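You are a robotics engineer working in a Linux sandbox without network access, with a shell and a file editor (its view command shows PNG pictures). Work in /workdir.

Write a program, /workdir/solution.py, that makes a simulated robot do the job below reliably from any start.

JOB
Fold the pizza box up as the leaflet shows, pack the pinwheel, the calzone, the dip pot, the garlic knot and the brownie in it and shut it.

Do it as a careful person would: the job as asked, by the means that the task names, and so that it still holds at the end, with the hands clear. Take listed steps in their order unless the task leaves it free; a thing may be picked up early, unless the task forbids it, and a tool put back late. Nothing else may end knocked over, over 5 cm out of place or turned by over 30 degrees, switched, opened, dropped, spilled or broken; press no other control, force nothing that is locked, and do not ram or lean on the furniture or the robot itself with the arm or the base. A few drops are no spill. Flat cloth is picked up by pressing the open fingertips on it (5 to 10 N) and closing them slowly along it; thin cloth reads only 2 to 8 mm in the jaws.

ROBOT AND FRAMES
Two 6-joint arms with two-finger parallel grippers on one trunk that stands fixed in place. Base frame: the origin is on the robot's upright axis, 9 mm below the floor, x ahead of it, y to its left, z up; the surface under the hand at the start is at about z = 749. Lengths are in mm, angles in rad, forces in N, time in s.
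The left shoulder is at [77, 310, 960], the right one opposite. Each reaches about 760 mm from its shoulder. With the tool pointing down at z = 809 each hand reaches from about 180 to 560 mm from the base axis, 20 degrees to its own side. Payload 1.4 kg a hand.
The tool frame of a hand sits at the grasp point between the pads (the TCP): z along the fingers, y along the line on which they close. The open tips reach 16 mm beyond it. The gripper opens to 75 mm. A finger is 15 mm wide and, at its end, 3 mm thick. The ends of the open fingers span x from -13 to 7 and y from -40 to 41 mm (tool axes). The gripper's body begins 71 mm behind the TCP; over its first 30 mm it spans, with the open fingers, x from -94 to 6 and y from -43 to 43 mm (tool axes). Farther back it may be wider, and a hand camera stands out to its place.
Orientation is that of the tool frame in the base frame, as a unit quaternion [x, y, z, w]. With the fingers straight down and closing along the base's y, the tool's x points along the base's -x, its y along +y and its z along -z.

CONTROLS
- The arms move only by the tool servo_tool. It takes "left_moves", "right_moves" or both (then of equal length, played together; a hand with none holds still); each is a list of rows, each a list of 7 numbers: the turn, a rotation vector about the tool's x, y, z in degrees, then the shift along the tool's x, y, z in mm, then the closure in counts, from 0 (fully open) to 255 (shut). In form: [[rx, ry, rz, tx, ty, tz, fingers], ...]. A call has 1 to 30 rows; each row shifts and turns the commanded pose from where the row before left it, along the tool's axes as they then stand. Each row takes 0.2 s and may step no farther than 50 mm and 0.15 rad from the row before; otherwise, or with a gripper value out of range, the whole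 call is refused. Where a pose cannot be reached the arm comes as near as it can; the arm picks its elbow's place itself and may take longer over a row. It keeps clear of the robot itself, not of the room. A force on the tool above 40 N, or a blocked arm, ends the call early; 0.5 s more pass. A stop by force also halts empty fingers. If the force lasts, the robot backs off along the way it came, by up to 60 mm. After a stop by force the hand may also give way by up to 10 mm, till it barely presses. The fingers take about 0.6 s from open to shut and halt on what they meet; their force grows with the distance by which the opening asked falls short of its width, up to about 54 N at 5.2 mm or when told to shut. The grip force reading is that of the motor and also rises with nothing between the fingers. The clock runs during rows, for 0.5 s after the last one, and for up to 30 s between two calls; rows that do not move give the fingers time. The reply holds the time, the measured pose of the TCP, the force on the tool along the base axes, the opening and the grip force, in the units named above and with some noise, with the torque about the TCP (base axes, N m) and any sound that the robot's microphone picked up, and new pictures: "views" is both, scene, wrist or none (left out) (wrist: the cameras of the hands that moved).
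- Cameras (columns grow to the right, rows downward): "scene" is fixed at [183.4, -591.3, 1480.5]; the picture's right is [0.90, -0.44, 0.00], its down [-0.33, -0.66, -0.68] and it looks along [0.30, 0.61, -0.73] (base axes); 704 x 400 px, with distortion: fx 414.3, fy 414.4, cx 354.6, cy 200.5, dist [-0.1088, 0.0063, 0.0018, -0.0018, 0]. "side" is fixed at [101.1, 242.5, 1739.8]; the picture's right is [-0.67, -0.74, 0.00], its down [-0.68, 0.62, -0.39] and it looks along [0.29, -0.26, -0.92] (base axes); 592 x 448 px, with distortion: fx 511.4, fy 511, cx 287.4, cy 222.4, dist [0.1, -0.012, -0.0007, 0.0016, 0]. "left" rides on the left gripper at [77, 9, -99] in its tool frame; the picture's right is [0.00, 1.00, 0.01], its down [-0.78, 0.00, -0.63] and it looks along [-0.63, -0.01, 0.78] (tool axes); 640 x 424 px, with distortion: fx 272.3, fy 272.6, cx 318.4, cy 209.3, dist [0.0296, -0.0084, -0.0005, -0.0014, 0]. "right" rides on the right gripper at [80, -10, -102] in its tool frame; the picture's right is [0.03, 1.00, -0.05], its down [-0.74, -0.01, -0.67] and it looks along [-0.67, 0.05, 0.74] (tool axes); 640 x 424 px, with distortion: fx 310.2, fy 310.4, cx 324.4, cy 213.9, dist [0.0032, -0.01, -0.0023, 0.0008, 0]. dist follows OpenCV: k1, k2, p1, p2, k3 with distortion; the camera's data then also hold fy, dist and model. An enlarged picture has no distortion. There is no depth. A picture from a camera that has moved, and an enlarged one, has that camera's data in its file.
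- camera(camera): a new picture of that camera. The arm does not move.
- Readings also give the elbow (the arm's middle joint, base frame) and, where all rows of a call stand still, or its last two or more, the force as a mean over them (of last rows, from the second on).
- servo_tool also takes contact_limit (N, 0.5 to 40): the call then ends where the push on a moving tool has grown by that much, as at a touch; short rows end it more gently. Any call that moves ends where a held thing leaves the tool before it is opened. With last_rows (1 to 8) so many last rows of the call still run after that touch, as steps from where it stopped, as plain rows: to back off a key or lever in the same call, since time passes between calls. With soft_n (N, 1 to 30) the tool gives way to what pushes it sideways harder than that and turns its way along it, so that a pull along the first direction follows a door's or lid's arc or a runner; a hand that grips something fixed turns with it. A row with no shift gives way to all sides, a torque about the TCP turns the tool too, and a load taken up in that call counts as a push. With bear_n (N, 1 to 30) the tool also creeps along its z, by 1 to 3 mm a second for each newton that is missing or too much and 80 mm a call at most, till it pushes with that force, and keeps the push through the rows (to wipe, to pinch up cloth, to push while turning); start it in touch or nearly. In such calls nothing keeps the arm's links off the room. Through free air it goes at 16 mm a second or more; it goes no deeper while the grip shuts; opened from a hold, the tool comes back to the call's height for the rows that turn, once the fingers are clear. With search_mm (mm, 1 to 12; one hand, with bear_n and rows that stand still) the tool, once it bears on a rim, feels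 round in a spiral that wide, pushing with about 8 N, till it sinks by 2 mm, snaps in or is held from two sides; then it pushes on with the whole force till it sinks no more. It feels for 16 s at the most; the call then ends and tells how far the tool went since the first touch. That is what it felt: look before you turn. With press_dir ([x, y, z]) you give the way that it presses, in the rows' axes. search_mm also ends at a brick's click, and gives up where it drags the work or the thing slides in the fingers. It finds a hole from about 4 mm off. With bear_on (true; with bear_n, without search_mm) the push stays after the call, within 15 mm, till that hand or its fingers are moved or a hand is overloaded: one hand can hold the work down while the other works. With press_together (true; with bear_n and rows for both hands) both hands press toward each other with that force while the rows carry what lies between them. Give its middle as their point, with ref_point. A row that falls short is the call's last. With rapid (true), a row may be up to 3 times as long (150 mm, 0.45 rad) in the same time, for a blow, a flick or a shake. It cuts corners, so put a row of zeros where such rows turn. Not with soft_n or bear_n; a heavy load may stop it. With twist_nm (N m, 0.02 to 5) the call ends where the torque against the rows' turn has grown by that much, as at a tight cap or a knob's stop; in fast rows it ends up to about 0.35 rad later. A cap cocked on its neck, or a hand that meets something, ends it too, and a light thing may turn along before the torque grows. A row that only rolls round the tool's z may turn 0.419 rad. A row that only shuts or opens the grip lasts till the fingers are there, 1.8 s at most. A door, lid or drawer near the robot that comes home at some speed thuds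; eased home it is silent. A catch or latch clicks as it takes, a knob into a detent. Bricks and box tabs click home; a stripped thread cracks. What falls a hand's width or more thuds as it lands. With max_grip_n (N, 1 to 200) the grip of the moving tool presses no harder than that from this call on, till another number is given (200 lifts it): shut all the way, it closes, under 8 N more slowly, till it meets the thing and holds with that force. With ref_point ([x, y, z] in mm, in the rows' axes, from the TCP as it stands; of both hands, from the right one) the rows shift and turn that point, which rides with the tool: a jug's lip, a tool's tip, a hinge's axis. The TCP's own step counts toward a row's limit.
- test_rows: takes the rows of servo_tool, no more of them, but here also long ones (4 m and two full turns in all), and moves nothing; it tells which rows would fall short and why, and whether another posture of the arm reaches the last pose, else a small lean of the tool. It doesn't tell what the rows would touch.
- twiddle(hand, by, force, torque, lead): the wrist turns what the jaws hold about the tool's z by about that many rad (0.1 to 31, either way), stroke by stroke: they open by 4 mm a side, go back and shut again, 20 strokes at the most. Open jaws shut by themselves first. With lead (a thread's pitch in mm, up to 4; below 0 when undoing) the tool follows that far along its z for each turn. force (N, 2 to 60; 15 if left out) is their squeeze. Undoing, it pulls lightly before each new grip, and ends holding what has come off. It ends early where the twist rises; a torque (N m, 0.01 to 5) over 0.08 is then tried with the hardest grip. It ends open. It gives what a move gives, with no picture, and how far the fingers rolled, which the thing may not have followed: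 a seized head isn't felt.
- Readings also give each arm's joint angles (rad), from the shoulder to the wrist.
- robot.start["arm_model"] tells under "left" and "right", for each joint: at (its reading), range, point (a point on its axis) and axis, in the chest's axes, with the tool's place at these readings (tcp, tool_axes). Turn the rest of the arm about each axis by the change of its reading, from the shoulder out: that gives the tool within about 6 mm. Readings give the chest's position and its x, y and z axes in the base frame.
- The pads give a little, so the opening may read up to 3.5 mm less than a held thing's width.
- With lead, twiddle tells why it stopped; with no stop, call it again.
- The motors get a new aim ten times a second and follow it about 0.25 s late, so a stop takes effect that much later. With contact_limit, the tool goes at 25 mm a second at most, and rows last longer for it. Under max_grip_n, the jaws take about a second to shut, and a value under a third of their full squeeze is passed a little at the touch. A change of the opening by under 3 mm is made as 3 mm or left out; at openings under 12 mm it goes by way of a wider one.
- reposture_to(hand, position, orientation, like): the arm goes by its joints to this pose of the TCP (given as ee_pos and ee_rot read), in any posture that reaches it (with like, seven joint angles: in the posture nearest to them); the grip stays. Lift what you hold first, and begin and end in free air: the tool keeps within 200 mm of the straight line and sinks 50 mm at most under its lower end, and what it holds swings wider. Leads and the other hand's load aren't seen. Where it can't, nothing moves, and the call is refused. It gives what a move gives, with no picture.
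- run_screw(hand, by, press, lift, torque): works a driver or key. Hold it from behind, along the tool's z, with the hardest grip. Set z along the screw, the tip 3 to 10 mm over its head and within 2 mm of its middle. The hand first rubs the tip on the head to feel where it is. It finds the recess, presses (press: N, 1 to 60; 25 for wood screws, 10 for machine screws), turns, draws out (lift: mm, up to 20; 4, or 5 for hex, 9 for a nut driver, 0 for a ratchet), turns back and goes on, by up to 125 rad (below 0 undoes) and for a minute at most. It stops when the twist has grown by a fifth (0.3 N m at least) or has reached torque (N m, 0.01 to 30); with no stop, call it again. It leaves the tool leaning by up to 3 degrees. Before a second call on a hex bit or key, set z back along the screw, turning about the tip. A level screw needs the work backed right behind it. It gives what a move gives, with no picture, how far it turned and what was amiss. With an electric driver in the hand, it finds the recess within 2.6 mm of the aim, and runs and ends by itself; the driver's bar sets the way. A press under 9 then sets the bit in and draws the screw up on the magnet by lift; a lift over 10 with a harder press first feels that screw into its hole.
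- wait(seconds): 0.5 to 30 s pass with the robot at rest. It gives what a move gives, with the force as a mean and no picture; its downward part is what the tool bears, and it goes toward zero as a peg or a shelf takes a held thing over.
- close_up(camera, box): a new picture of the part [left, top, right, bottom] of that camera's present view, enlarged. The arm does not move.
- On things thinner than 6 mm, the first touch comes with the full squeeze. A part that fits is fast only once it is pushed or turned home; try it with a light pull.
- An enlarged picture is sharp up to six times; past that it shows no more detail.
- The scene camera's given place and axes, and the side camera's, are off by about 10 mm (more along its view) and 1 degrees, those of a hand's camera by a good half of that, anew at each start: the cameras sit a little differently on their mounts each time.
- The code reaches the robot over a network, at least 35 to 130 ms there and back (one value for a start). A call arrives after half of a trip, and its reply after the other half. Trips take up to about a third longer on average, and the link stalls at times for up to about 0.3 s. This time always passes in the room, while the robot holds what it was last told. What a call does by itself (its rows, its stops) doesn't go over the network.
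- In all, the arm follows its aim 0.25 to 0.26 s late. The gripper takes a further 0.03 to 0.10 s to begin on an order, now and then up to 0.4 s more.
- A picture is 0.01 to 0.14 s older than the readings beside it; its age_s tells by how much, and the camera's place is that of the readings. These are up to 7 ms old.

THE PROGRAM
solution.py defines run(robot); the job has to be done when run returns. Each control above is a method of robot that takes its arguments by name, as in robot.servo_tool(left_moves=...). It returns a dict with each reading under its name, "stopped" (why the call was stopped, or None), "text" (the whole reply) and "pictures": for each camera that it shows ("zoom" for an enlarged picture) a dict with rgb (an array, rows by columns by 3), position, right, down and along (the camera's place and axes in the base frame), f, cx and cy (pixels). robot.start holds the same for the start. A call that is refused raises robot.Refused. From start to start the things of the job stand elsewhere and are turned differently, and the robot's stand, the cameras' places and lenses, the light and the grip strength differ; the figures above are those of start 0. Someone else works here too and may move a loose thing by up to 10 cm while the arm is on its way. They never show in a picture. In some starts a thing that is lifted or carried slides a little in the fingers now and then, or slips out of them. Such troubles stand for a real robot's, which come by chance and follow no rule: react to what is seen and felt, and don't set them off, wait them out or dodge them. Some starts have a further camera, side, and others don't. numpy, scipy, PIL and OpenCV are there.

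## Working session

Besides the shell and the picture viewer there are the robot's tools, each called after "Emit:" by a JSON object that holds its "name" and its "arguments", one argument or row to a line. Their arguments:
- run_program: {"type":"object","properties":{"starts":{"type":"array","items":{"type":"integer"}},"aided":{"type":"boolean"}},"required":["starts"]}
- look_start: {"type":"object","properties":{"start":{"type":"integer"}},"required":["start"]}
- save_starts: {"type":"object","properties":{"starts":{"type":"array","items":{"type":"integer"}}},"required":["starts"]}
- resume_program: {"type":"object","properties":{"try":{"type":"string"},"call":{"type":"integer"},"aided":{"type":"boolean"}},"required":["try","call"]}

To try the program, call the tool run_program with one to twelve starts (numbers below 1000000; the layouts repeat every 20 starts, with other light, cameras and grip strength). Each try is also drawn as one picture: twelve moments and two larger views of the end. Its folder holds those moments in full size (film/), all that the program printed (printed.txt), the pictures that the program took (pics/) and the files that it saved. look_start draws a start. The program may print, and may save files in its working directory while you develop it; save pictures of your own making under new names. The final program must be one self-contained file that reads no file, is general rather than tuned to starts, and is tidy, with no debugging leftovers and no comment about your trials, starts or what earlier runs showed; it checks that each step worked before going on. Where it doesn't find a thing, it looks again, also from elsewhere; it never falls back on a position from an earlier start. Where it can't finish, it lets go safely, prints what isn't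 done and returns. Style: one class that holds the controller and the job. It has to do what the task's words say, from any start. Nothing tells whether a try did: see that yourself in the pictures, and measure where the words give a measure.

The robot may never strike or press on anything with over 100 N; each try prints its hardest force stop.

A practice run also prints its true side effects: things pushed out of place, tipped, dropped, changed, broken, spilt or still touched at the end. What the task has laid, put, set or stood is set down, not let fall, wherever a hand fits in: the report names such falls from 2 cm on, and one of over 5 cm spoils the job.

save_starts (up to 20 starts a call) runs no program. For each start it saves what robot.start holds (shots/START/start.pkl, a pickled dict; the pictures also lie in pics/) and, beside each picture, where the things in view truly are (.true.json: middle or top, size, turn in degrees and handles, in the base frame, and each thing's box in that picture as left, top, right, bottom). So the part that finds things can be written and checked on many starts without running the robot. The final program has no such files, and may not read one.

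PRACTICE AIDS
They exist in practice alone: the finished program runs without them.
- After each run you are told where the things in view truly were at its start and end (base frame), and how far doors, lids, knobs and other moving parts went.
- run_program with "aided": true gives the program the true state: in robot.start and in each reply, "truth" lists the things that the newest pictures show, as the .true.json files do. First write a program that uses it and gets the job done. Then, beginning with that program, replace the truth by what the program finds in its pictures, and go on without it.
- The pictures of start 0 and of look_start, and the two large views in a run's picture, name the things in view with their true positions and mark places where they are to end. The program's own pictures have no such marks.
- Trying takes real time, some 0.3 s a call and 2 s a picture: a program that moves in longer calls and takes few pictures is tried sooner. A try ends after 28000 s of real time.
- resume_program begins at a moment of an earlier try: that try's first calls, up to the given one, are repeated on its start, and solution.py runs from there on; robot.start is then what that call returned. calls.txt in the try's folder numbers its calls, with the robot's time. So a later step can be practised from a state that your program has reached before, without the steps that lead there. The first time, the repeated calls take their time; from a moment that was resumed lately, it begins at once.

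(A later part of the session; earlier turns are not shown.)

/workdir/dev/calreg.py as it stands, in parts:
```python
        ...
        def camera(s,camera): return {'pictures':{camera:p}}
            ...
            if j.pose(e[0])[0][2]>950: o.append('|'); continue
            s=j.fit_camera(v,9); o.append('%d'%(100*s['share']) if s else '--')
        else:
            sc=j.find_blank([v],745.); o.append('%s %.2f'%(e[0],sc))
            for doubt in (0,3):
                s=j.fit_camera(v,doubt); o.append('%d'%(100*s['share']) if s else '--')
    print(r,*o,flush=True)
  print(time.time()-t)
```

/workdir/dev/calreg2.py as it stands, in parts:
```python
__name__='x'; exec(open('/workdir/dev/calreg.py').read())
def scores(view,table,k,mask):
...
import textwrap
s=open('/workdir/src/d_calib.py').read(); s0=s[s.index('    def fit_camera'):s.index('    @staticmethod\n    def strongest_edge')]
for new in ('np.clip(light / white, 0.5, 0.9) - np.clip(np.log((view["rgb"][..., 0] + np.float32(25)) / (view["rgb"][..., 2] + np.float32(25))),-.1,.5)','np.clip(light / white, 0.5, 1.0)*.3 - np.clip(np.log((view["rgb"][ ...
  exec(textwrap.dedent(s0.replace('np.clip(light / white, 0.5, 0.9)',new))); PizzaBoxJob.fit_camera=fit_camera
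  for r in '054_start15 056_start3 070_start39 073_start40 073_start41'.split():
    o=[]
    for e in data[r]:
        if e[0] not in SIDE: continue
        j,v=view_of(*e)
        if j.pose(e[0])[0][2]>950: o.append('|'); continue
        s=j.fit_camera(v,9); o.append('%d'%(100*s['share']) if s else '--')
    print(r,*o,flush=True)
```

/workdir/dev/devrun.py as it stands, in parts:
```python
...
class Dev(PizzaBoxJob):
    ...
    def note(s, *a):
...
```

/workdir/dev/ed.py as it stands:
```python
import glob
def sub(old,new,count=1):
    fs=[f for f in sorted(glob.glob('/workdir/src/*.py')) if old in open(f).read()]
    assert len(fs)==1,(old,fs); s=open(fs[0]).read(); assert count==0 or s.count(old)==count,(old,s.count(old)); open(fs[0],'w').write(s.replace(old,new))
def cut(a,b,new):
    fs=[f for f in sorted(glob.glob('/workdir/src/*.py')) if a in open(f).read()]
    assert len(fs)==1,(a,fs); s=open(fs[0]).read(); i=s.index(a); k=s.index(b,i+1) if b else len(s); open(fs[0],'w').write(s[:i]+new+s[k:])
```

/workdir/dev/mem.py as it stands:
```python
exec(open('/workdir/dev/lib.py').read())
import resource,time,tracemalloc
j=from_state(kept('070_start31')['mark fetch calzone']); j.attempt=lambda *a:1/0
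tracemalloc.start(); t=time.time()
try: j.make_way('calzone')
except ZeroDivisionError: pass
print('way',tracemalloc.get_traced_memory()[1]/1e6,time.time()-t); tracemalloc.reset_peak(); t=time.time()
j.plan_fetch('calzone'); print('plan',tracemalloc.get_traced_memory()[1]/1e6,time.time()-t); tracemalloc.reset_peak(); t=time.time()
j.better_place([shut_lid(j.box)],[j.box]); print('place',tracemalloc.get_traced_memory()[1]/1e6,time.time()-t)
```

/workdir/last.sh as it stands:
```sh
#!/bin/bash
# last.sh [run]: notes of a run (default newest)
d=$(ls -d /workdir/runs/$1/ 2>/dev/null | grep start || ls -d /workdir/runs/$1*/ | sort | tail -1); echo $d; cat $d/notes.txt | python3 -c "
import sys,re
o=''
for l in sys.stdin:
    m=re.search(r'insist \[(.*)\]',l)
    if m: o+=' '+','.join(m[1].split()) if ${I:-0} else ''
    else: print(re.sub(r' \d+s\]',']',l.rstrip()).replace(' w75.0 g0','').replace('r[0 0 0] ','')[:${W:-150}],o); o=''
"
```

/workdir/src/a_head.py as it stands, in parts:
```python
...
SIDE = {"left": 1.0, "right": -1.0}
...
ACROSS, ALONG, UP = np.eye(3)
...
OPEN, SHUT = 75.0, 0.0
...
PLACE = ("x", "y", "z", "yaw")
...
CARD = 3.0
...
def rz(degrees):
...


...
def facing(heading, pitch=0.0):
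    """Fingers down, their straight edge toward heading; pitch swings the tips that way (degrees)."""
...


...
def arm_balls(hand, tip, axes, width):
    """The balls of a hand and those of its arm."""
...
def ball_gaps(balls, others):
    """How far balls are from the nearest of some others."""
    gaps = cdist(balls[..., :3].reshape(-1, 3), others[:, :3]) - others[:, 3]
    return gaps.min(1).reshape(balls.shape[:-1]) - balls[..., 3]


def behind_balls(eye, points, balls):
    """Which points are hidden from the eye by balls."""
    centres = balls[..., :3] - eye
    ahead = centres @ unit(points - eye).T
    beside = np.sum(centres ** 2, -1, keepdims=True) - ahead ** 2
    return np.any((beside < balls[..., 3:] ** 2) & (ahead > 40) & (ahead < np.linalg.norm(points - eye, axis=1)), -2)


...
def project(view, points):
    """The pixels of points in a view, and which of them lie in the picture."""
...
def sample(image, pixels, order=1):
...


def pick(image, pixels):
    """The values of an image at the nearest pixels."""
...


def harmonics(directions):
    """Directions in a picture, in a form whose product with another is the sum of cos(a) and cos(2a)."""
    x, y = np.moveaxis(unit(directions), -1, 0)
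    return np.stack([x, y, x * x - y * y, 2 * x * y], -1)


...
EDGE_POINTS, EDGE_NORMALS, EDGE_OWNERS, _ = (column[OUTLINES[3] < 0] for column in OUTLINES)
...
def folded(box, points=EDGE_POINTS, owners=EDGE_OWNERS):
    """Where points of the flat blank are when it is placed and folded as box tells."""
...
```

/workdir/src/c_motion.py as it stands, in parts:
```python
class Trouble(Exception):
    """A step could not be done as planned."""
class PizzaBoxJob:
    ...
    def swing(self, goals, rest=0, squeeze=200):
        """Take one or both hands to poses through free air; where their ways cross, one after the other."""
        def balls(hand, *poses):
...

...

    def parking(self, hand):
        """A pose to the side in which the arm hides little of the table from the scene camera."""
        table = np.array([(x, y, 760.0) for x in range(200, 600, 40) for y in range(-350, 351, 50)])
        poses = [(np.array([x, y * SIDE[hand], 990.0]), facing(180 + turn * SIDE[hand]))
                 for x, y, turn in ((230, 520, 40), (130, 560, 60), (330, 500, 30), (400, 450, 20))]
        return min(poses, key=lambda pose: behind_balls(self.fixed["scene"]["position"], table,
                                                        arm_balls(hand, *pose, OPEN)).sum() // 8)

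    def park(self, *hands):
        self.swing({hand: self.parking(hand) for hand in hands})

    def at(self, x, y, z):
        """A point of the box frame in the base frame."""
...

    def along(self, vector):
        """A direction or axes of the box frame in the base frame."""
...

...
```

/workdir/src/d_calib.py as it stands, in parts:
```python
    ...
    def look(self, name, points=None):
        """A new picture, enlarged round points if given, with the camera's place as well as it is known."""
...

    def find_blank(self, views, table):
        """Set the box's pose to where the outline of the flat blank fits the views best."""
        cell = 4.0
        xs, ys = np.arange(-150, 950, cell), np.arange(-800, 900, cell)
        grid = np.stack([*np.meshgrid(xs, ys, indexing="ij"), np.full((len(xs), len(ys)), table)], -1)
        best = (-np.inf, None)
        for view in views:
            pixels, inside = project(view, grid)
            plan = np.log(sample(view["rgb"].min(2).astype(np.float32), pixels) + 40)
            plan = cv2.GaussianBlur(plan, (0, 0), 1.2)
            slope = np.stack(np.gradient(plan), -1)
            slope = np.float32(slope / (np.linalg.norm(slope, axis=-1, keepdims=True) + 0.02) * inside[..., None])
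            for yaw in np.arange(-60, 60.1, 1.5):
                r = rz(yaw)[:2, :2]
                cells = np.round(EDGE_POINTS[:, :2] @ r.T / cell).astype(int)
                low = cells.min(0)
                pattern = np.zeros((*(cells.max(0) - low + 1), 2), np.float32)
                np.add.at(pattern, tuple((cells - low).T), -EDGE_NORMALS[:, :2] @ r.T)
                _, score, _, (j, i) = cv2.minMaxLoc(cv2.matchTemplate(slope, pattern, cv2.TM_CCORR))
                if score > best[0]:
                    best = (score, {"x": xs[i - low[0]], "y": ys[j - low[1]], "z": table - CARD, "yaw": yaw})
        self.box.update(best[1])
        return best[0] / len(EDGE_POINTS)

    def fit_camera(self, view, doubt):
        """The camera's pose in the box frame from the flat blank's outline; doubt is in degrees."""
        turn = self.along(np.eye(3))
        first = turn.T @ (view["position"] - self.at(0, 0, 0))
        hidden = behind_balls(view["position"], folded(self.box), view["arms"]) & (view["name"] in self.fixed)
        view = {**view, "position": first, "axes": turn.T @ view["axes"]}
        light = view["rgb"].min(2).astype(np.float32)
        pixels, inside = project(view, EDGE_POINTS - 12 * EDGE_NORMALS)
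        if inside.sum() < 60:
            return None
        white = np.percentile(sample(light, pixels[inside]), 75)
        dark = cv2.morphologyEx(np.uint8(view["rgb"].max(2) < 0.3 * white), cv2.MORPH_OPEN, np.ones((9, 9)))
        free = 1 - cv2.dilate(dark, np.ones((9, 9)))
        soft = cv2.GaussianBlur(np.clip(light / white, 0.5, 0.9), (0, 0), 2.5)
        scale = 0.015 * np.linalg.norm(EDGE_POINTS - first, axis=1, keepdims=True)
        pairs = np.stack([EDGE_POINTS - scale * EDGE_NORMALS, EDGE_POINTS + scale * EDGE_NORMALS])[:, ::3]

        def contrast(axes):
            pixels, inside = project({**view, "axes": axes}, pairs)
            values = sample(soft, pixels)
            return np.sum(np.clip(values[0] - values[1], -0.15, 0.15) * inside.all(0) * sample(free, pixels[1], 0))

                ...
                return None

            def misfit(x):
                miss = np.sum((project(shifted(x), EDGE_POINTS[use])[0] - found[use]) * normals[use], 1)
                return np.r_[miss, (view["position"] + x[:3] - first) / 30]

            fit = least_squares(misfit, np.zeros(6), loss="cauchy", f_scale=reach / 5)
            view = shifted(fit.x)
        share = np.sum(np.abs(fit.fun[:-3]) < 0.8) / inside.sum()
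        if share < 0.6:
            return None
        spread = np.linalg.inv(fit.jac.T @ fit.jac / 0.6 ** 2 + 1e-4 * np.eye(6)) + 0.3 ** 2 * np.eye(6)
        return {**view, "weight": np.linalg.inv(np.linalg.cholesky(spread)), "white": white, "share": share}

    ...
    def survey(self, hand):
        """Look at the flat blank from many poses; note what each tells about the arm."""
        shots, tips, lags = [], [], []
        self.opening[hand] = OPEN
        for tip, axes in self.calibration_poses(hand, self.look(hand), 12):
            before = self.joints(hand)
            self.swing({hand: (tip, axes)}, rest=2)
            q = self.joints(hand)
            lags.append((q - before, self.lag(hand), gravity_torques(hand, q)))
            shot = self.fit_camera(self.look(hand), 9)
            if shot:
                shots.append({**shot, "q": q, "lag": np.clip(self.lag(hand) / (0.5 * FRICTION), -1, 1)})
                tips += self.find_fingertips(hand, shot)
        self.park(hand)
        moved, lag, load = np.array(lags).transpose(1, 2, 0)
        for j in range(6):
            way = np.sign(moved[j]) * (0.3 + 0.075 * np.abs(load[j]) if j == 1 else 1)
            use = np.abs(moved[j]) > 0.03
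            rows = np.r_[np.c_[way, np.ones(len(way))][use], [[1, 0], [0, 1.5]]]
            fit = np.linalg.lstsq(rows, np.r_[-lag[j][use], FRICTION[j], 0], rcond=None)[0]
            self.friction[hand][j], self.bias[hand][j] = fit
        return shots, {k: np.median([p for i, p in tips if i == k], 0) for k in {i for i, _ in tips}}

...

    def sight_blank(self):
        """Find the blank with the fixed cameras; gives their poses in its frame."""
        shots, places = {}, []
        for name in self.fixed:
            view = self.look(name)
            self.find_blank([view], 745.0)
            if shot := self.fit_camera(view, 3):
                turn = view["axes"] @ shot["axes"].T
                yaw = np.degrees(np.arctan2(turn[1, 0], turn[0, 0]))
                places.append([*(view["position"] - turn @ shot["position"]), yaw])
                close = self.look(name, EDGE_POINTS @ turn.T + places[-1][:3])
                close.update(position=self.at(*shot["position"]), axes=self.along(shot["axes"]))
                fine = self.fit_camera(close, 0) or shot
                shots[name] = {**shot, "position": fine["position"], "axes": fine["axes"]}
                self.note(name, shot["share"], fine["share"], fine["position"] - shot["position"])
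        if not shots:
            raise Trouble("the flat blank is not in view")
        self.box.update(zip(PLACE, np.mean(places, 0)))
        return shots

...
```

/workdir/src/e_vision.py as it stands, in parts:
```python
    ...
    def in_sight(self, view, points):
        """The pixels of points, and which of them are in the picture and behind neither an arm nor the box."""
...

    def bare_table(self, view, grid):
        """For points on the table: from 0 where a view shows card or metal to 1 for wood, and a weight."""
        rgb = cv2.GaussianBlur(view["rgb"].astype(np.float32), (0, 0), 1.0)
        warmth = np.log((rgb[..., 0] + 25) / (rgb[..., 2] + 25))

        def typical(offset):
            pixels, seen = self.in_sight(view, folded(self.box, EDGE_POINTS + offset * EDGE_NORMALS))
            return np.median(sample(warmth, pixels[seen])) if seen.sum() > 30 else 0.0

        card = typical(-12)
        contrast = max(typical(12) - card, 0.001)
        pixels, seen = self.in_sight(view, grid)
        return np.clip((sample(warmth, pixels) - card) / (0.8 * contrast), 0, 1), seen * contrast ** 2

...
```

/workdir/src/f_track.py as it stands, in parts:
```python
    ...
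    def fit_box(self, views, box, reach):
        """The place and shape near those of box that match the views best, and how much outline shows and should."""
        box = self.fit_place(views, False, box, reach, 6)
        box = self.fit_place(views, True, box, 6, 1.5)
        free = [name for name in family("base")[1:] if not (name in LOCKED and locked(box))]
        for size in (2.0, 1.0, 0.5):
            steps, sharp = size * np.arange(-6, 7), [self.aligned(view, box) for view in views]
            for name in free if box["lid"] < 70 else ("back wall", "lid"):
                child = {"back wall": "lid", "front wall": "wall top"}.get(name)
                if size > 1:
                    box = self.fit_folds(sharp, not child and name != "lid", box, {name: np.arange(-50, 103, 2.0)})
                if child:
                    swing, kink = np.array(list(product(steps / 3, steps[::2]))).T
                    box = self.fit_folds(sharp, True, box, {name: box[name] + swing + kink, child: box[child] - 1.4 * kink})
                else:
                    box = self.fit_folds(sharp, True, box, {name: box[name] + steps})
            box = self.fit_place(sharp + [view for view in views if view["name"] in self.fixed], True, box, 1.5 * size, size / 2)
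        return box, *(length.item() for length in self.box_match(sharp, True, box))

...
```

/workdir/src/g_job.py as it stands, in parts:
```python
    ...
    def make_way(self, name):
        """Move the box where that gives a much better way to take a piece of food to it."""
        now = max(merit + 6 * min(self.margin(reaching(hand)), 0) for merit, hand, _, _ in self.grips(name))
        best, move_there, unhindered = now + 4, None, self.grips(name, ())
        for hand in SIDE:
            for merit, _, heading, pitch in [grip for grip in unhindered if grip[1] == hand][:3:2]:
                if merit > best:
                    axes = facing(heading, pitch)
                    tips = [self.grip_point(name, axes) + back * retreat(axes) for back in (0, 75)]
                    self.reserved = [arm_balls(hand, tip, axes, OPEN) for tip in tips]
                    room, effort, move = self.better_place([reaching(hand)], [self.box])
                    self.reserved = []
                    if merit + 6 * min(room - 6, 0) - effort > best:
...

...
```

```bash
cd /workdir && cat > /tmp/e.py <<'E'
exec(open('/workdir/dev/ed.py').read())
cut('    def find_blank(self, views, table):','    def fit_camera(','''    @staticmethod
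    def blank_places(view, table=745.0):
        """A few places at which the outline of the flat blank fits a view, the best first."""
        cell, found = 4.0, []
        grid = np.moveaxis(np.mgrid[-150:950:cell, -800:900:cell, 0:1], 0, -1)[:, :, 0] + table * UP
        pixels, inside = project(view, grid)
        inside &= cv2.erode(pick(view["free"], pixels), np.ones((3, 3))) > 0
        plan = sample(np.log(view["rgb"].min(2) + np.float32(40)) - warmth(view["rgb"]), pixels)
        slope = np.stack(np.gradient(cv2.GaussianBlur(plan, (0, 0), 1.2)), -1)
        slope = np.float32(slope / (np.linalg.norm(slope, axis=-1, keepdims=True) + 0.02) * inside[..., None])
        for yaw in np.arange(-60, 60.1, 1.5):
            turn = rz(yaw)[:2, :2]
            cells = np.round(EDGE_POINTS[:, :2] @ turn.T / cell).astype(int)
            low = cells.min(0)
            pattern = np.zeros((*(cells.max(0) - low + 1), 2), np.float32)
            np.add.at(pattern, tuple((cells - low).T), -EDGE_NORMALS[:, :2] @ turn.T)
            _, score, _, (j, i) = cv2.minMaxLoc(cv2.matchTemplate(slope, pattern, cv2.TM_CCORR))
            found.append((score, *(grid[i - low[0], j - low[1]] - CARD * UP), yaw))
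        places = np.array(sorted(found, reverse=True))[:, 1:]
        alike = cdist(places * [1, 1, 0, 4], places * [1, 1, 0, 4]) < 25
        return places[~np.tril(alike, -1).any(1)][:5]

''')
sub('''soft = cv2.GaussianBlur(np.clip(light / white, 0.5, 0.9), (0, 0), 2.5)''','''soft = 0.3 * np.clip(light / white, 0.5, 1) - np.clip(warmth(view["rgb"]), -0.1, 0.5)
        soft = cv2.GaussianBlur(soft, (0, 0), 2.5)''')
sub('''        share = np.sum(np.abs(fit.fun[:-3]) < 0.8) / inside.sum()
        if share < 0.6:''','''        matched = np.sum(np.abs(fit.fun[:-3]) < 0.8)
        if matched < 0.62 * inside.sum():''')
sub('"white": white, "share": share}','"white": white, "matched": matched}')
sub('''hidden = behind_balls(view["position"], folded(self.box), view["arms"]) & (view["name"] in self.fixed)''','''hidden = ~self.in_sight(view, folded(self.box))[1] & (view["name"] in self.fixed)''')
cut('    def sight_blank(self):','        for hand in SIDE:\n            shots[hand], tips[hand] = self.survey(hand)','''    def sight_blank(self, name):
        """The pose of a fixed camera in the blank's frame and the blank's place, if the camera shows it."""
        view, shots = self.look(name), []
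        for place in self.blank_places(view):
            self.box.update(zip(PLACE, place))
            shots.append(self.fit_camera(view, 0))
        shot = max(filter(None, shots), key=lambda shot: shot["matched"], default=None)
        if not shot:
            return None
        turn = view["axes"] @ shot["axes"].T
        place = [*(view["position"] - turn @ shot["position"]), np.degrees(np.arctan2(turn[1, 0], turn[0, 0]))]
        self.box.update(zip(PLACE, place))
        close = self.look(name, EDGE_POINTS @ turn.T + place[:3])
        close.update(position=self.at(*shot["position"]), axes=self.along(shot["axes"]))
        self.note(name, [s and s["matched"] for s in shots], place)
        return {**(self.fit_camera(close, 0) or shot), "place": place}

    def find_blank(self):
        """Find the blank with the fixed cameras, with the arms elsewhere if need be; give the cameras' poses."""
        shots = {}
        for poses in zip(*map(self.parkings, SIDE)):
            self.swing(dict(zip(SIDE, poses)), rest=2)
            shots = {name: shots.get(name) or self.sight_blank(name) for name in self.fixed}
            if all(shots.values()):
                break
        if not shots["scene"]:
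            raise Trouble("the flat blank is not in view")
        self.fixed = {name: view for name, view in self.fixed.items() if shots[name]}
        self.box.update(zip(PLACE, np.mean([shots[name]["place"] for name in self.fixed], 0)))
        return {name: shots[name] for name in self.fixed}

    def calibrate(self):
        """Find the blank and use it to measure how the arms and cameras truly stand."""
        fixed, shots, tips = self.find_blank(), {}, {}
''')
sub('''        self.park(hand)
        moved, lag, load''','''        self.park(hand)
        if len(shots) < 6:
            raise Trouble(f"the {hand} camera does not see the blank")
        moved, lag, load''')
cut('    def parking(self, hand):','    def park(','''    def parkings(self, hand):
        """Poses to the side, first those in which the arm hides least of the table from the scene camera."""
        eye = self.fixed["scene"]["position"]
        table = np.array([(x, y, 760.0) for x in range(200, 600, 40) for y in range(-350, 351, 50)])
        poses = [(np.array([x, y * SIDE[hand], 990.0]), facing(180 + turn * SIDE[hand]))
                 for x, y, turn in ((230, 520, 40), (130, 560, 60), (330, 500, 30), (400, 450, 20))]
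        return sorted(poses, key=lambda pose: behind_balls(eye, table, arm_balls(hand, *pose, OPEN)).sum() // 8)

    def parking(self, hand):
        return self.parkings(hand)[0]

''')
sub('''def harmonics(directions):''','''def warmth(rgb):
    """How much redder than blue each pixel is: high on wood, low on card and metal."""
    return np.log((rgb[..., 0] + np.float32(25)) / (rgb[..., 2] + np.float32(25)))


def harmonics(directions):''')
sub('''        rgb = cv2.GaussianBlur(view["rgb"].astype(np.float32), (0, 0), 1.0)
        warmth = np.log((rgb[..., 0] + 25) / (rgb[..., 2] + 25))
''','''        tint = warmth(cv2.GaussianBlur(view["rgb"].astype(np.float32), (0, 0), 1.0))
''')
sub('sample(warmth, ','sample(tint, ',0)
cut('''    gaps = cdist(balls[..., :3].reshape(-1, 3), others[:, :3])''','\n\ndef behind_balls','''    centres = balls[..., :3].reshape(-1, 3)
    gaps = [np.min(cdist(some, others[:, :3]) - others[:, 3], 1)
            for some in np.array_split(centres, 1 + len(centres) * len(others) // 200000)]
    return np.concatenate(gaps).reshape(balls.shape[:-1]) - balls[..., 3]
''')
sub('''{name: np.arange(-50, 103, 2.0)})''','''{name: np.arange(-50, 75 if name == "front wall" else 103, 2.0)})''')
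E
python3 /tmp/e.py; grep -n "warmth\|\"share\"" src/*.py; sed -i "s/100\*s\['share'\]/s['matched']/g" dev/calreg.py; python3 - <<'E'
s=open('/workdir/dev/calreg.py').read()
a=s.index("            sc=j.find_blank"); b=s.index("    print(r,*o")
s=s[:a]+"""            o.append(e[0])
            for pl in j.blank_places(v):
                j.box.update(zip(PLACE,pl)); s=j.fit_camera(v,0); o.append('%d'%(s['matched']) if s else '--')
"""+s[b:]
open('/workdir/dev/calreg.py','w').write(s)
E
python3 dev/calreg.py fixed | cut -c5- | paste - - ; python3 dev/mem.py | grep -v plan\ 
```

```text
src/a_head.py:441:def warmth(rgb):
src/d_calib.py:42:        plan = sample(np.log(view["rgb"].min(2) + np.float32(40)) - warmth(view["rgb"]), pixels)
src/d_calib.py:70:        soft = 0.3 * np.clip(light / white, 0.5, 1) - np.clip(warmth(view["rgb"]), -0.1, 0.5)
src/e_vision.py:46:        tint = warmth(cv2.GaussianBlur(view["rgb"].astype(np.float32), (0, 0), 1.0))
start1 scene 736 625 -- -- -- side 752 -- -- -- --	start10 scene 733 -- -- -- -- side 752 -- -- -- --
start15 scene 679 -- -- -- -- side 637 -- -- -- --	start5 scene 744 -- -- -- -- side 702 -- -- -- --
start8 scene 651 -- -- -- -- side 626 -- -- -- 534	start12 scene 398 -- -- -- -- side 552 -- -- -- --
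start16 scene 661 -- -- -- -- side 647 -- -- -- --	start2 scene 706 -- -- -- -- side 689 -- -- -- --
start3 scene 638 -- -- -- -- side 663 -- -- -- --	start11 scene 747 -- -- -- -- side 752 -- -- -- --
start13 scene 735 -- -- -- -- side 751 -- -- -- --	start19 scene 377 -- -- -- -- side 742 -- -- -- --
start6 scene 668 -- -- -- -- side 640 -- -- -- --	start0 scene 724 -- -- -- -- side 700 -- -- -- --
start14 scene 628 -- -- 579 -- side 546 -- -- -- --	start18 scene 718 -- -- -- -- side 733 -- -- -- --
start4 scene 674 -- -- -- -- side 635 -- -- -- --	start7 scene 729 729 -- -- -- side 745 -- -- -- --
start9 scene 712 712 -- -- 626 side 737 -- -- -- --	start21 scene 723 -- -- -- -- side 655 -- -- -- --
start25 scene 529 -- -- -- -- side 750 662 -- -- --	start27 scene 751 -- -- -- -- side 747 -- -- -- --
start28 scene 705 -- 677 -- -- side 629 -- -- -- --	start29 scene 395 -- -- -- -- side 693 -- 600 -- --
start31 scene 734 -- -- -- -- side 752 -- -- -- --	start34 scene 626 -- -- -- -- side 525 -- -- -- --
start35 scene 668 619 -- -- -- side 607 -- -- -- --	start36 scene 526 -- -- -- -- side 674 -- -- -- --
start37 scene 515 -- -- -- -- side 671 -- -- -- --	start38 scene 628 -- -- -- -- side 695 -- -- -- --
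start39 scene 702 -- -- -- -- side 710 -- -- -- --	start40 scene 279 -- -- -- -- side 687 -- -- -- --
start41 scene 750 -- -- -- -- side 750 -- -- -- 692	start42 scene 681 -- -- -- -- side 651 -- -- -- --
start43 scene 678 -- -- -- -- side 630 -- -- -- --	start44 scene 735 -- -- -- -- side 693 -- -- -- --
start46 scene 702 -- -- -- -- side 577 -- -- -- --	start50 scene 751 -- -- -- -- side 750 -- -- -- --
start52 scene 594 -- -- -- -- side 622 -- -- -- --	start53 scene 368 -- -- -- -- side 751 -- -- -- --
start57 scene 660 -- -- -- -- side 675 -- -- -- --	start59 scene 518 -- -- -- -- side 748 -- -- -- --
7996888160706	
move [ 449.9  -272.9   738.51    0.15] by [-52.47  29.54   0.    13.91] 20.557153257951953 [51.57]
  way -35.775941326766386 -19.400578743313645
way 124.832722 4.284585952758789
move [ 449.9  -272.9   738.51    0.15] by [-102.08   52.26    0.     -5.3 ] 20.062926181962656 [51.57]
place 124.858106 4.42146372795105
```

```bash
cd /workdir && cat src/b_routines.py
```

```text
# Routines: lists of acts in the box frame. They are first checked for room, then performed.

def stop(point, axes, contact=TIP, force=NONE, torque=NONE):
    """The fingertip's pose and load when the tool's point contact is at point and exerts a force."""
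    offset = axes @ (np.asarray(contact) - TIP)
    return point - offset, axes, np.asarray(force, float), torque + np.cross(offset, force) / 1000


def act(hand, opening, *stops, step=12, rest=0, squeeze=200, firm=0):
    """A hand goes through stops; with firm, it aims up to that much farther to get to each."""
    return {"hand": hand, "opening": opening, "stops": stops, "step": step, "rest": rest,
            "squeeze": squeeze, "firm": firm}


def openers(routine):
    """For each hand in a routine its first act, cut down to the first stop."""
    return {part["hand"]: {**part, "stops": part["stops"][:1]} for part in reversed(routine)}


def arc(degrees):
    """The direction that rises from the box's front over the top to its back."""
    return rx(-degrees) @ -ALONG


def leaning(degrees):
    """Jaws along the box, the hand leaning toward its front."""
    return rx(degrees) @ facing(180)


def outward(hand, pitch=0.0):
    """Jaws across the box, the camera toward the hand's own end of it."""
    return facing(180 - 90 * SIDE[hand], pitch)


def pressed(hand, y, force, work):
    """Do work while the open fingertips of a hand pin the card to the table."""
    def tips(z, load=0.0):
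        return stop((0, y, z), outward(hand, -35), (7, 0, 16), -load * UP)

    return [act(hand, OPEN, tips(90), tips(8), tips(3), tips(3, 3), tips(3, force / 2), tips(3, force), step=15),
            *work, act(hand, OPEN, tips(3, force / 2), tips(3), tips(10), tips(90), step=20)]


def gripping(hand, point, axes):
    """Take hold of an upright wall from above."""
    return [act(hand, 56, stop(point + 75 * UP, axes), stop(point, axes), step=15, rest=1),
            act(hand, SHUT, rest=4)]


def releasing(hand, point, axes):
    return [act(hand, SHUT, stop(point, axes, force=3 * UP), rest=1),
            act(hand, 40, stop(point, axes), stop(point, axes), stop(point + 75 * UP, axes), step=20)]


def pinch_side(hand, name, box):
    """Start a flat side: one finger pins the base while the other presses on the side's edge and lifts it.

    The pad has little hold on an edge that lies on the table, so a first small pinch makes room for a second.
    """
    out = np.sign(PANELS[name][1][0])
    jaw, axis, y = np.sign(outward(hand)[0, 1] * out), -out * ALONG, 80 * SIDE[hand]

    def outer(z, load=0.0):
        return stop((157 * out, y, z), ry(4 * out) @ outward(hand), (1.5, 37.5 * jaw, 16), -load * UP)

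    def inner(roll, load, moment=0.0, z=3.0):
        return stop((79.3 * out, y, z), ry(-roll * out) @ outward(hand), (1.5, (-33.5 if roll > 0 else -37.5) * jaw, 16),
                    -load * (UP + 0.15 * out * ACROSS), moment * axis)

    def pinch(top, opening):
        lift = (inner(roll, 20 - roll / 15, min(0.1, roll / 200)) for roll in np.arange(2.5, top + 1, 4.5))
        return [act(hand, OPEN, outer(70), outer(5), outer(0, 1), rest=1),
                act(hand, OPEN, *(inner(-2.3, load, -0.3 - load / 140) for load in (5, 9, 15, 20)), step=3, rest=1),
                act(hand, opening, rest=4, squeeze=20), act(hand, opening, *lift, squeeze=20),
                act(hand, opening, inner(top, 10), inner(top, 4), inner(top, 0), inner(top, 0, z=9), squeeze=3),
                act(hand, OPEN, inner(top / 2, 0, z=45), outer(70))]

    return pressed(OTHER[hand], -92 * SIDE[hand], 18, pinch(25, 42) * int(box[name] < 6) + pinch(43, 28))


def fold_side(hand, name, box, top):
    """Bend a started side over to the angle top, from where it springs back to upright."""
    out, now = np.sign(PANELS[name][1][0]), min(box[name], 75)
    hinge, aside = np.array([96.5 * out, 55 * SIDE[hand], 1.5]), out * ACROSS
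    contact = (7, 37.5 * np.sign(outward(hand)[0, 1] * out), 16)

    def pad(angle, push=0.0, away=NONE):
        spoke, normal = rz(90 * out) @ arc(angle), rz(90 * out) @ arc(angle + 90)
        roll = ry(out * np.interp(angle, [50, 90], [10, 0]))
        point = 50.8 * spoke - roll @ UP * np.interp(angle, [20, 30, 90], [15, 20, 13]) if angle < 90 else 38 * spoke
        force = push * unit(normal - UP * np.clip(angle / 8 - 17, 0, 1))
        return stop(hinge + point - 1.5 * normal + away, roll @ outward(hand, -25), contact, force)

    return pressed(OTHER[hand], -72 * SIDE[hand], 21, [
        act(hand, OPEN, pad(now, away=14 * aside + 60 * UP), pad(now, away=14 * aside), pad(now, away=-4 * aside)),
        act(hand, OPEN, *(pad(a, np.clip((a - box[name]) / 12, 0, 3.5), -4 * aside * (a < 60))
                          for a in np.arange(135, now + 3, -10)[::-1]), step=6, firm=30),
        act(hand, OPEN, pad(138, 5), pad(141, 7), pad(144, 10), *[pad(top, 14)] * 8, step=5, firm=35),
        act(hand, OPEN, pad(135, 4), *(pad(a) for a in (120, 100, 80, 65)), pad(65, away=60 * UP), step=15)])


def fold_ear(name, box, top):
    """Sweep an ear round its upright crease with the shut fingers while the other hand holds its side."""
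    out, end = np.sign(PANELS[name][1])
    hand = "left" if end > 0 else "right"
    hold, axes = (FRONT_GRIP, leaning(0)) if locked(box) else (np.array([98 * out, -60 * end, 29]), outward(OTHER[hand], -33))

    def finger(angle, push=0.0, z=28.0):
        turn = rz((angle - 19) * out * end)
        return stop([96.5 * out, 98.2 * end, z] + turn @ (42 * end * ALONG), outward(hand, -26),
                    force=rz(angle * out * end) @ (-push * out * ACROSS))

    start = box[name] - 16
    return [*gripping(OTHER[hand], hold, axes), act(OTHER[hand], SHUT, stop(hold, axes, force=-15 * UP)),
            act(hand, SHUT, finger(start, z=95), finger(start), step=15),
            act(hand, SHUT, *(finger(a, min(2, (a - start - 16) / 10)) for a in np.linspace(start + 20, top, 9)),
                *[finger(top, 2)] * 7, step=10, firm=25),
            act(hand, SHUT, *(finger(a) for a in np.linspace(top, 75, 5)), finger(75, z=95), step=16),
            *releasing(OTHER[hand], hold, axes)]


def side_grip(wall):
    """Where and how the left hand holds the far (1) or the near (-1) side."""
    return np.array([97.0 * wall, 30, 28]), outward("left", -20)


def raise_front(wall):
    """Lift the box by a side to get a finger under the front wall, and bend that up."""
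    (hold, axes), foot = side_grip(wall), np.array([20.0 * wall, -101.5, 1.5])

    def under(point, push=NONE):
        return stop(foot + point, leaning(35), (1.5, -37.5, 15), push)

    return [*gripping("left", hold, axes),
            act("right", OPEN, under((0, -123, 90)), under((0, -123, -0.5)), step=15),
            act("left", SHUT, stop(hold + 28 * UP, axes), step=8, rest=1),
            act("right", OPEN, under((0, -92, -0.5)), under(92 * arc(15)), step=8),
            act("left", SHUT, stop(hold, axes), stop(hold, axes, force=-15 * UP), step=8),
            act("right", OPEN, *(under(90 * arc(a), 1.5 * arc(a + 90)) for a in (30, 45, 60, 75, 88, 96)), step=10, rest=8),
            act("right", OPEN, *(under(90 * arc(a)) for a in (75, 60, 45)), under((0, -150, 70)), step=18),
            *releasing("left", hold, axes)]


def roll_front(wall, box):
    """Push the raised front wall upright and roll its top over the ears, so that it ends between the jaws.

    A top that is curled already is taken astride: one finger pushes the wall while the other presses the top down.
    """
    (hold, axes), back = side_grip(wall), (1.5, 39, 16)

    def behind(angle, push=0.0, away=NONE):
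        point = [0, -105.5, -16.5] + 106.3 * arc(angle) + away
        return stop(point, leaning(np.interp(angle, [40, 70], [24, 10])), back, push * arc(angle + 90))

    def over(hinge, radius, angle, push):
        point = np.array([0, hinge, 52.6]) + radius * arc(angle) - 3 * arc(angle + 90)
        return stop(point, leaning(min(10, (255 - angle) / 3)), back, push * arc(angle + 90))

    def astride(angle, push=0.0, away=NONE):
        point = [0, -103, 1.5] + 43 * arc(angle) + away
        return stop(point, leaning(np.interp(angle, [50, 70, 90], [38, 30, 10])), (1.5, -20, 16), push * arc(angle + 90))

    now = np.clip(box["front wall"], 33, 80)
    if box["wall top"] + box["inner wall"] < 70:
        work = [act("right", OPEN, behind(now, away=[0, -20, 40]), behind(now, away=[0, -20, 0]),
                    *(behind(a, 1.5 * (a > now + 10)) for a in np.linspace(now, 90, 5)), step=10),
                act("right", OPEN, *(over(-101.5, 39, a, 3.5) for a in (120, 150, 180, 200, 220)),
                    *(over(-94.6, 34, a, 4) for a in (225, 240, 255)), step=8, firm=2),
                act("right", OPEN, stop((0, -112, 14), leaning(0), force=-2 * UP), step=8, rest=1)]
    else:
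        work = [act("right", 40, astride(now, away=[0, -16, 50]), astride(now, away=[0, -16, 0]), step=10),
                act("right", 40, *(astride(a, 2 * (a > now)) for a in np.linspace(now, 90, 5)),
                    *(stop((0, y, z), leaning(0), force=-3 * UP) for y, z in ((-84, 40), (-86, 30), (-89, 22), (-92, 15))),
                    step=8, firm=8)]
    return [*gripping("left", hold, axes), act("left", SHUT, stop(hold, axes, force=-15 * UP)),
            *work, *releasing("left", hold, axes)]


def held(work):
    """Do work while the right hand holds the box by its front wall."""
    return [*gripping("right", FRONT_GRIP, leaning(0)),
            act("right", SHUT, stop(FRONT_GRIP, leaning(0), force=-8 * UP, torque=-0.1 * ACROSS)),
            *work, *releasing("right", FRONT_GRIP, leaning(0))]


def on_lid(wall, lid, along, outside=0.0, x=0.0):
    """A point on the lid, so far from its crease, at these angles of the back wall and the lid."""
    return [x, 101.5, 1.5] + 51.1 * arc(180 - wall) + along * arc(180 - wall - lid) + outside * arc(270 - wall - lid)


def raise_lid(box, x):
    """Tip the box to get a finger under the lid, then swing the back wall and the lid up."""
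    def pad(point, opening=OPEN):
        return stop(point, leaning(-35), (1.5, opening / 2, 15))

    def swung(angles, opening):
        bends = [max(a - 90, min(a, box["lid"])) for a in angles]
        return [pad(on_lid(a - bend, bend, 205, x=x), opening) for a, bend in zip(angles, bends)]

    if box["back wall"] + box["lid"] < 8:
        work = [act("left", OPEN, pad((x, 405, 80)), pad((x, 405, 4)), step=15),
                act("right", SHUT, stop(FRONT_GRIP + 10 * UP, leaning(9), torque=0.1 * ACROSS), step=5, rest=1),
                act("left", OPEN, pad((x, 364, 4)), *swung([10], OPEN), step=10),
                act("right", SHUT, stop(FRONT_GRIP, leaning(0), force=-10 * UP, torque=-0.12 * ACROSS), step=5)]
    else:
        work = [act("left", OPEN, pad((x, 470, 80)), pad((x, 470, 8)), pad((x, 364, 8)), step=15)]
    return held([*work, act("left", OPEN, *swung([25, 40, 55], OPEN), step=20),
                 act("left", 40, *swung([70, 90, 105, 118], 40), step=20, rest=20),
                 act("left", 40, *swung([105, 90, 70, 55], 40), pad(on_lid(48, 0, 290, x=x), 40), step=25)])


def fold_lid_edge(name, box, top, tilt):
    """Grip a wing or the flap of the raised lid and turn it round its crease; flatten a bent lid on the way."""
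    out = np.sign(PANELS[name][1][0])
    point = np.array([120 * out, 305, 1.5] if out else [0, 362, 1.5])
    fingers = rz(-tilt * (out or -1)) @ -ALONG
    edge = np.cross(fingers, UP) * (out or 1)
    axes = np.stack([edge, np.cross(fingers, edge), fingers], 1)

    def jaws(angles, back=0.0, moment=0.0):
        turn, shift = panel_frames({**box, **dict.fromkeys(PLACE, 0.0), **dict(zip(names, angles))})[name]
        return stop(turn @ (point - back * fingers) + shift, turn @ axes, torque=moment * turn @ [*PANELS[name][2], 0])

    names = (name, "back wall", "lid")
    now = [box[panel] for panel in names]
    bent, end = (top, 34 if out else 20, 8), (0.57 * top, 34 if out else 27, 8)
    flatten = np.linspace(now, (now[0], 45, -10), 8) if box["lid"] > 20 else [now]
    fold = np.linspace(flatten[-1], bent, 14)
    return [act("left", OPEN, jaws(now, 80), jaws(now), step=15, rest=1), act("left", SHUT, rest=4),
            act("left", SHUT, *map(jaws, flatten), *(jaws(a, 0, min(0.15, (a[0] - now[0]) / 130)) for a in fold), rest=20),
            act("left", SHUT, *map(jaws, np.linspace(bent, end, 6))),
            act("left", 45, jaws(end), jaws(end), jaws(end, 80), step=15)]


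def shut_lid(box):
    """Swing the lid over; one finger pushes its flap in behind the front wall, the other presses it home."""
    def tip(point, lean, push=0.0, jaw=0.0, press=0.0):
        return stop(point, leaning(lean), (1.5, 17.5 * jaw, 15), push * ALONG - press * UP)

    def on_flap(gap, fold, outside=3.0, push=0.0):
        return tip(on_lid(90, 90 - gap, 192.9) + 27 * arc(gap - fold) + outside * arc(90 + gap - fold), 40, push, -1)

    wall, lid, flap = box["back wall"], box["lid"], box["flap"]
    behind = [tip(on_lid(wall, lid, 290, 50, 60) + 40 * UP, -60), tip(on_lid(wall, lid, 260, 50, 60), -65),
              tip(on_lid(wall, lid, 170, 45, 50), -65)]
    rise = [tip(on_lid(a, lid, 190 - a * 2 / 3, 3, max(80 - a * 4 / 3, 0)), np.clip(a + lid - 132, -65, -45))
            for a in np.linspace(wall - 7, 90, 5)]
    tuck = [on_flap(gap, max(fold, flap), 1, push) for gap, fold, push in (
        (16.5, 70, 2), (15.5, 78, 3.5), (14.5, 88, 4.5), (15.5, 99, 5), (16.5, 108, 5), (17.5, 114, 5), (17.5, 116, 5),
        (15, 116, 5), (12, 116, 5), (8.5, 114, 4.5))]
    home = [tip((0, y, z), lean, push, 1, press) for y, z, lean, push, press in (
        (-59, 75, 28, 2, 0), (-62, 70, 15, 0, 1), (-63, 61, 4, 0, 2), (-63, 52, -3, 0, 3), (-63, 52, -3, 0, 5))]
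    return [act("right", 35, tip((0, -135, 110), 20, jaw=1), tip((0, -120, 40), 35, jaw=1), tip((0, -105, 40), 35, jaw=1)),
            act("left", SHUT, *(behind if wall + lid < 75 else behind[2:]), *rise, step=18),
            act("left", SHUT, *(tip(on_lid(90, a, 130, 3), -45, -1) for a in np.linspace(lid + 8, 68, 7))),
            act("right", 35, tip((0, -150, 60), 35, jaw=1), tip((0, -150, 165), 40, jaw=1), on_flap(26, flap, 15), step=15),
            act("right", 35, on_flap(26, flap), on_flap(17, flap), step=6),
            act("left", SHUT, tip((0, 20, 130), -45), tip((0, 125, 80), -10), tip((0, 120, 38), -10),
                tip((0, 106, 38), -10), step=15),
            act("right", 35, *tuck, *home, *home[-1:] * 4, step=6, firm=12),
            act("right", 35, tip((0, -63, 58), 0, jaw=1), tip((0, -90, 130), 10, jaw=1), step=15),
            act("left", SHUT, tip((0, 130, 40), -10), tip((0, 200, 110), -20), step=20)]


def reaching(hand):
    """Reach into the four corners of the box."""
    return [act(hand, OPEN, *(stop((x, y, 8), facing(180 - 35 * SIDE[hand], -30)) for x in (-20, 50) for y in (-45, 45)))]


def sliding(x, force=0.0):
    """Set the shut fingertips of both hands on the card."""
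    return [act(hand, SHUT, *(stop((x, y, z), facing(180 - turn * SIDE[hand], -12), force=-load * UP)
                              for z, load in ((90, 0), (8, 0), (4, 0), (4, force / 2), (4, force))), step=15)
            for hand, y, turn in (("left", 190, 45), ("right", -50, 70))]
```

```bash
cd /workdir && for s in 44 50; do W=130 I=1 ./last.sh 073_start$s | awk '/MARK fetch calzone/{p=1} /MARK fetch dip/{p=0} p' | grep -v "fits\|move \[" ; done; grep -h "gripped" runs/073_*/notes.txt | awk '{print $4,$5,$6}' | paste - - - - - - 
```

```text
[1087] MARK fetch calzone 
[1087]   way 7.17 11.2 
[1087]   plan calzone right 264.0 -28 7.17 13.8 6.54 [-48. -48.   3.] 
[1087]   plan calzone right 264.0 -36 6.80 13.2 5.81 [ 52. -40.   3.] 
[1093]   food 2 
[1099]   food 2  1,0,-1 5,1,7
[1113] at grip calzone |  -2,2,-2 -8,-5,-10 2,1,3 8,2,6 5,2,5 -3,-1,-3 -4,-2,-4
[1115]   gripped 42.8 44.5 4.20 [-6.3 -2.5 -3.7] 
[1121]   eased 42.5 3.30 [-6.3 -2.1 -5.7]  0,0,-5 0,0,-5
[1123] TROUBLE the calzone has slipped from the fingers 
[1143] seen [0.4 0.6 0.1] | 
[1151]   food 8 
[1151] MARK fetch calzone 
[1151]   way 6.40 10.4 
[1151]   plan calzone right 264.0 -28 6.40 13.8 6.54 [-48. -48.   3.] 
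[1151]   plan calzone right 268.0 -36 6.13 13.2 5.81 [ 52. -40.   3.] 
[1155]   food 2 
[1161]   food 2  0,-1,5 -1,1,0
[1175] at grip calzone |  -4,-2,-4 7,3,7 3,0,5 -3,0,-4 -3,-1,-6 -2,-1,-6 0,0,-1
[1177]   gripped 34.2 44.5 3.90 [2.1 1.5 7.1] 
[1183]   eased 34.2 4.50 [-0.9  1.1  8.6]  5,2,9 -1,0,0
[1197]   at place [ 1.4 -0.2  2.8] 34.2  -2,0,1 1,-1,-1 1,0,0 0,0,0 1,0,1
[1211] seen [0.4 0.6 0.1] | 
[1219]   food 8 
[1227] MARK fetch calzone 
[1227]   way -247.7 -13.9 
[1234]   confirm 773 2671 773 
[1236] R [0 -95 21] e[0 3 -1] w55.6 g0 | 
[1238] R w8.6 g60 | Y=-193 
[1248] R [3 -98 25] e[3 0 3] w8.6 g60 | X=388 Y=-117 YAW=8  0,2,1,0 2,2,1,0 -3,-1,-2,0
[1250] R [5 -100 97] e[5 -2 0] r[0 -1 0] w39.6 g0 | 
[1258] seen [0.  0.7 0.1] | 
[1258]   plan calzone left 212.0 -44 -10.8 12.7 5.90 [ 48. -40.   3.] 
[1262]   food 2 cal[3, -4] 
[1268]   food 2 cal[2, -4]  -5,-3,-4 5,5,4
[1282] at grip calzone |  -3,-5,-1 1,1,1 -2,-1,1 -2,1,0 4,-3,0 3,2,-1 4,0,6
[1284]   gripped 0.00 44.5 2.10 [11.6 -1.1 19.7] 
[1290]   eased 0.00 2.10 [ 7.6 -0.5 16.9]  1,-11,8 -4,1,-6
[1292] TROUBLE the calzone has slipped from the fingers 
[1310] seen [-0.1  0.5  0.1] | 
[1318]   food 8 
[1318] MARK fetch calzone 
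[1318]   way -19.5 -11.7 
[1325]   confirm 671 2695 671 
[1327] R [-4 -96 20] e[-4 2 -2] w55.6 g0 | 
[1329] R w8.6 g60 | Y=-115 
[1339] R [-2 -97 21] e[-2 1 -1] w8.6 g60 | iw=98 X=384  3,0,3,0 2,0,2,0 -1,-1,-1,0
[1341] R [4 -98 96] e[4 0 -1] r[0 -1 0] w39.6 g0 | iw=96 
[1351] seen [-0.5  1.  -0. ] | 
[1351]   plan calzone left 216.0 -44 -15.7 12.4 4.91 [ 48. -40.   3.] 
[1351]   plan calzone left 204.0 -36 -18.1 12.4 4.91 [ 48. -40.   3.] 
[1355]   food 2 
[1361]   food 2  2,-4,12 -5,7,-13
[1371] at grip calzone | bw=25  2,-3,3 -1,1,-2 3,-4,5 3,-2,7 0,-1,0
[1373]   gripped 46.6 45.8 1.50 [ 0.2 -0.4  0.2] 
[1377]   eased 41.2 2.80 [-1.2 -0.   3.2]  -2,0,0
[1395]   at place [-2.4  1.1 -1.4] 41.2  1,1,9 0,1,-5 2,-2,2 -3,0,0 -4,2,-6 -1,0,-2 -2,1,-3
[1407] seen [-0.3  0.6 -0.1] | 
[1415]   food 8 
48.3 51.0 6.70	39.5 44.5 3.60	40.6 45.8 3.60	39.5 45.8 3.50	54.2 55.1 5.90	36.0 40.7 7.60
36.0 41.2 4.10	51.4 54.1 7.90	35.1 43.2 4.20	51.8 55.1 3.90	41.8 44.5 7.70	39.6 45.2 2.60
49.0 51.0 5.50	37.3 43.2 5.60	48.8 52.0 3.70	36.5 40.7 5.20	36.4 42.5 5.30	49.4 51.0 4.50
39.1 44.5 5.60	50.4 52.0 3.00	42.5 44.5 6.10	37.7 43.8 3.40	54.4 52.5 2.00	42.8 44.5 4.20
34.2 44.5 3.90	51.8 53.6 4.30	36.7 40.7 3.90	36.0 41.2 3.00	48.8 51.0 5.40	41.8 44.5 2.30
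52.2 53.6 5.10	42.5 45.8 6.30	39.2 43.8 3.90	47.2 49.5 2.60	0.00 44.5 2.10	46.6 45.8 1.50
46.4 48.9 5.70	36.8 40.7 7.90	37.0 42.5 2.40	45.6 49.5 5.50	46.4 47.9 2.70	38.0 44.5 4.70
47.9 50.4 2.80	41.4 43.3 4.00	38.0 43.8 4.00	45.2 47.9 3.30	35.6 41.9 4.30	53.6 55.1 3.30
36.4 40.7 6.30	36.9 42.5 4.20	48.6 52.5 4.50	38.7 44.5 4.40	53.0 55.1 2.30	38.7 40.7 4.40
40.8 46.5 2.70	51.0 52.5 5.70	35.6 41.9 3.70	53.2 55.1 3.40	40.3 42.0 2.80	42.0 45.2 3.20
```

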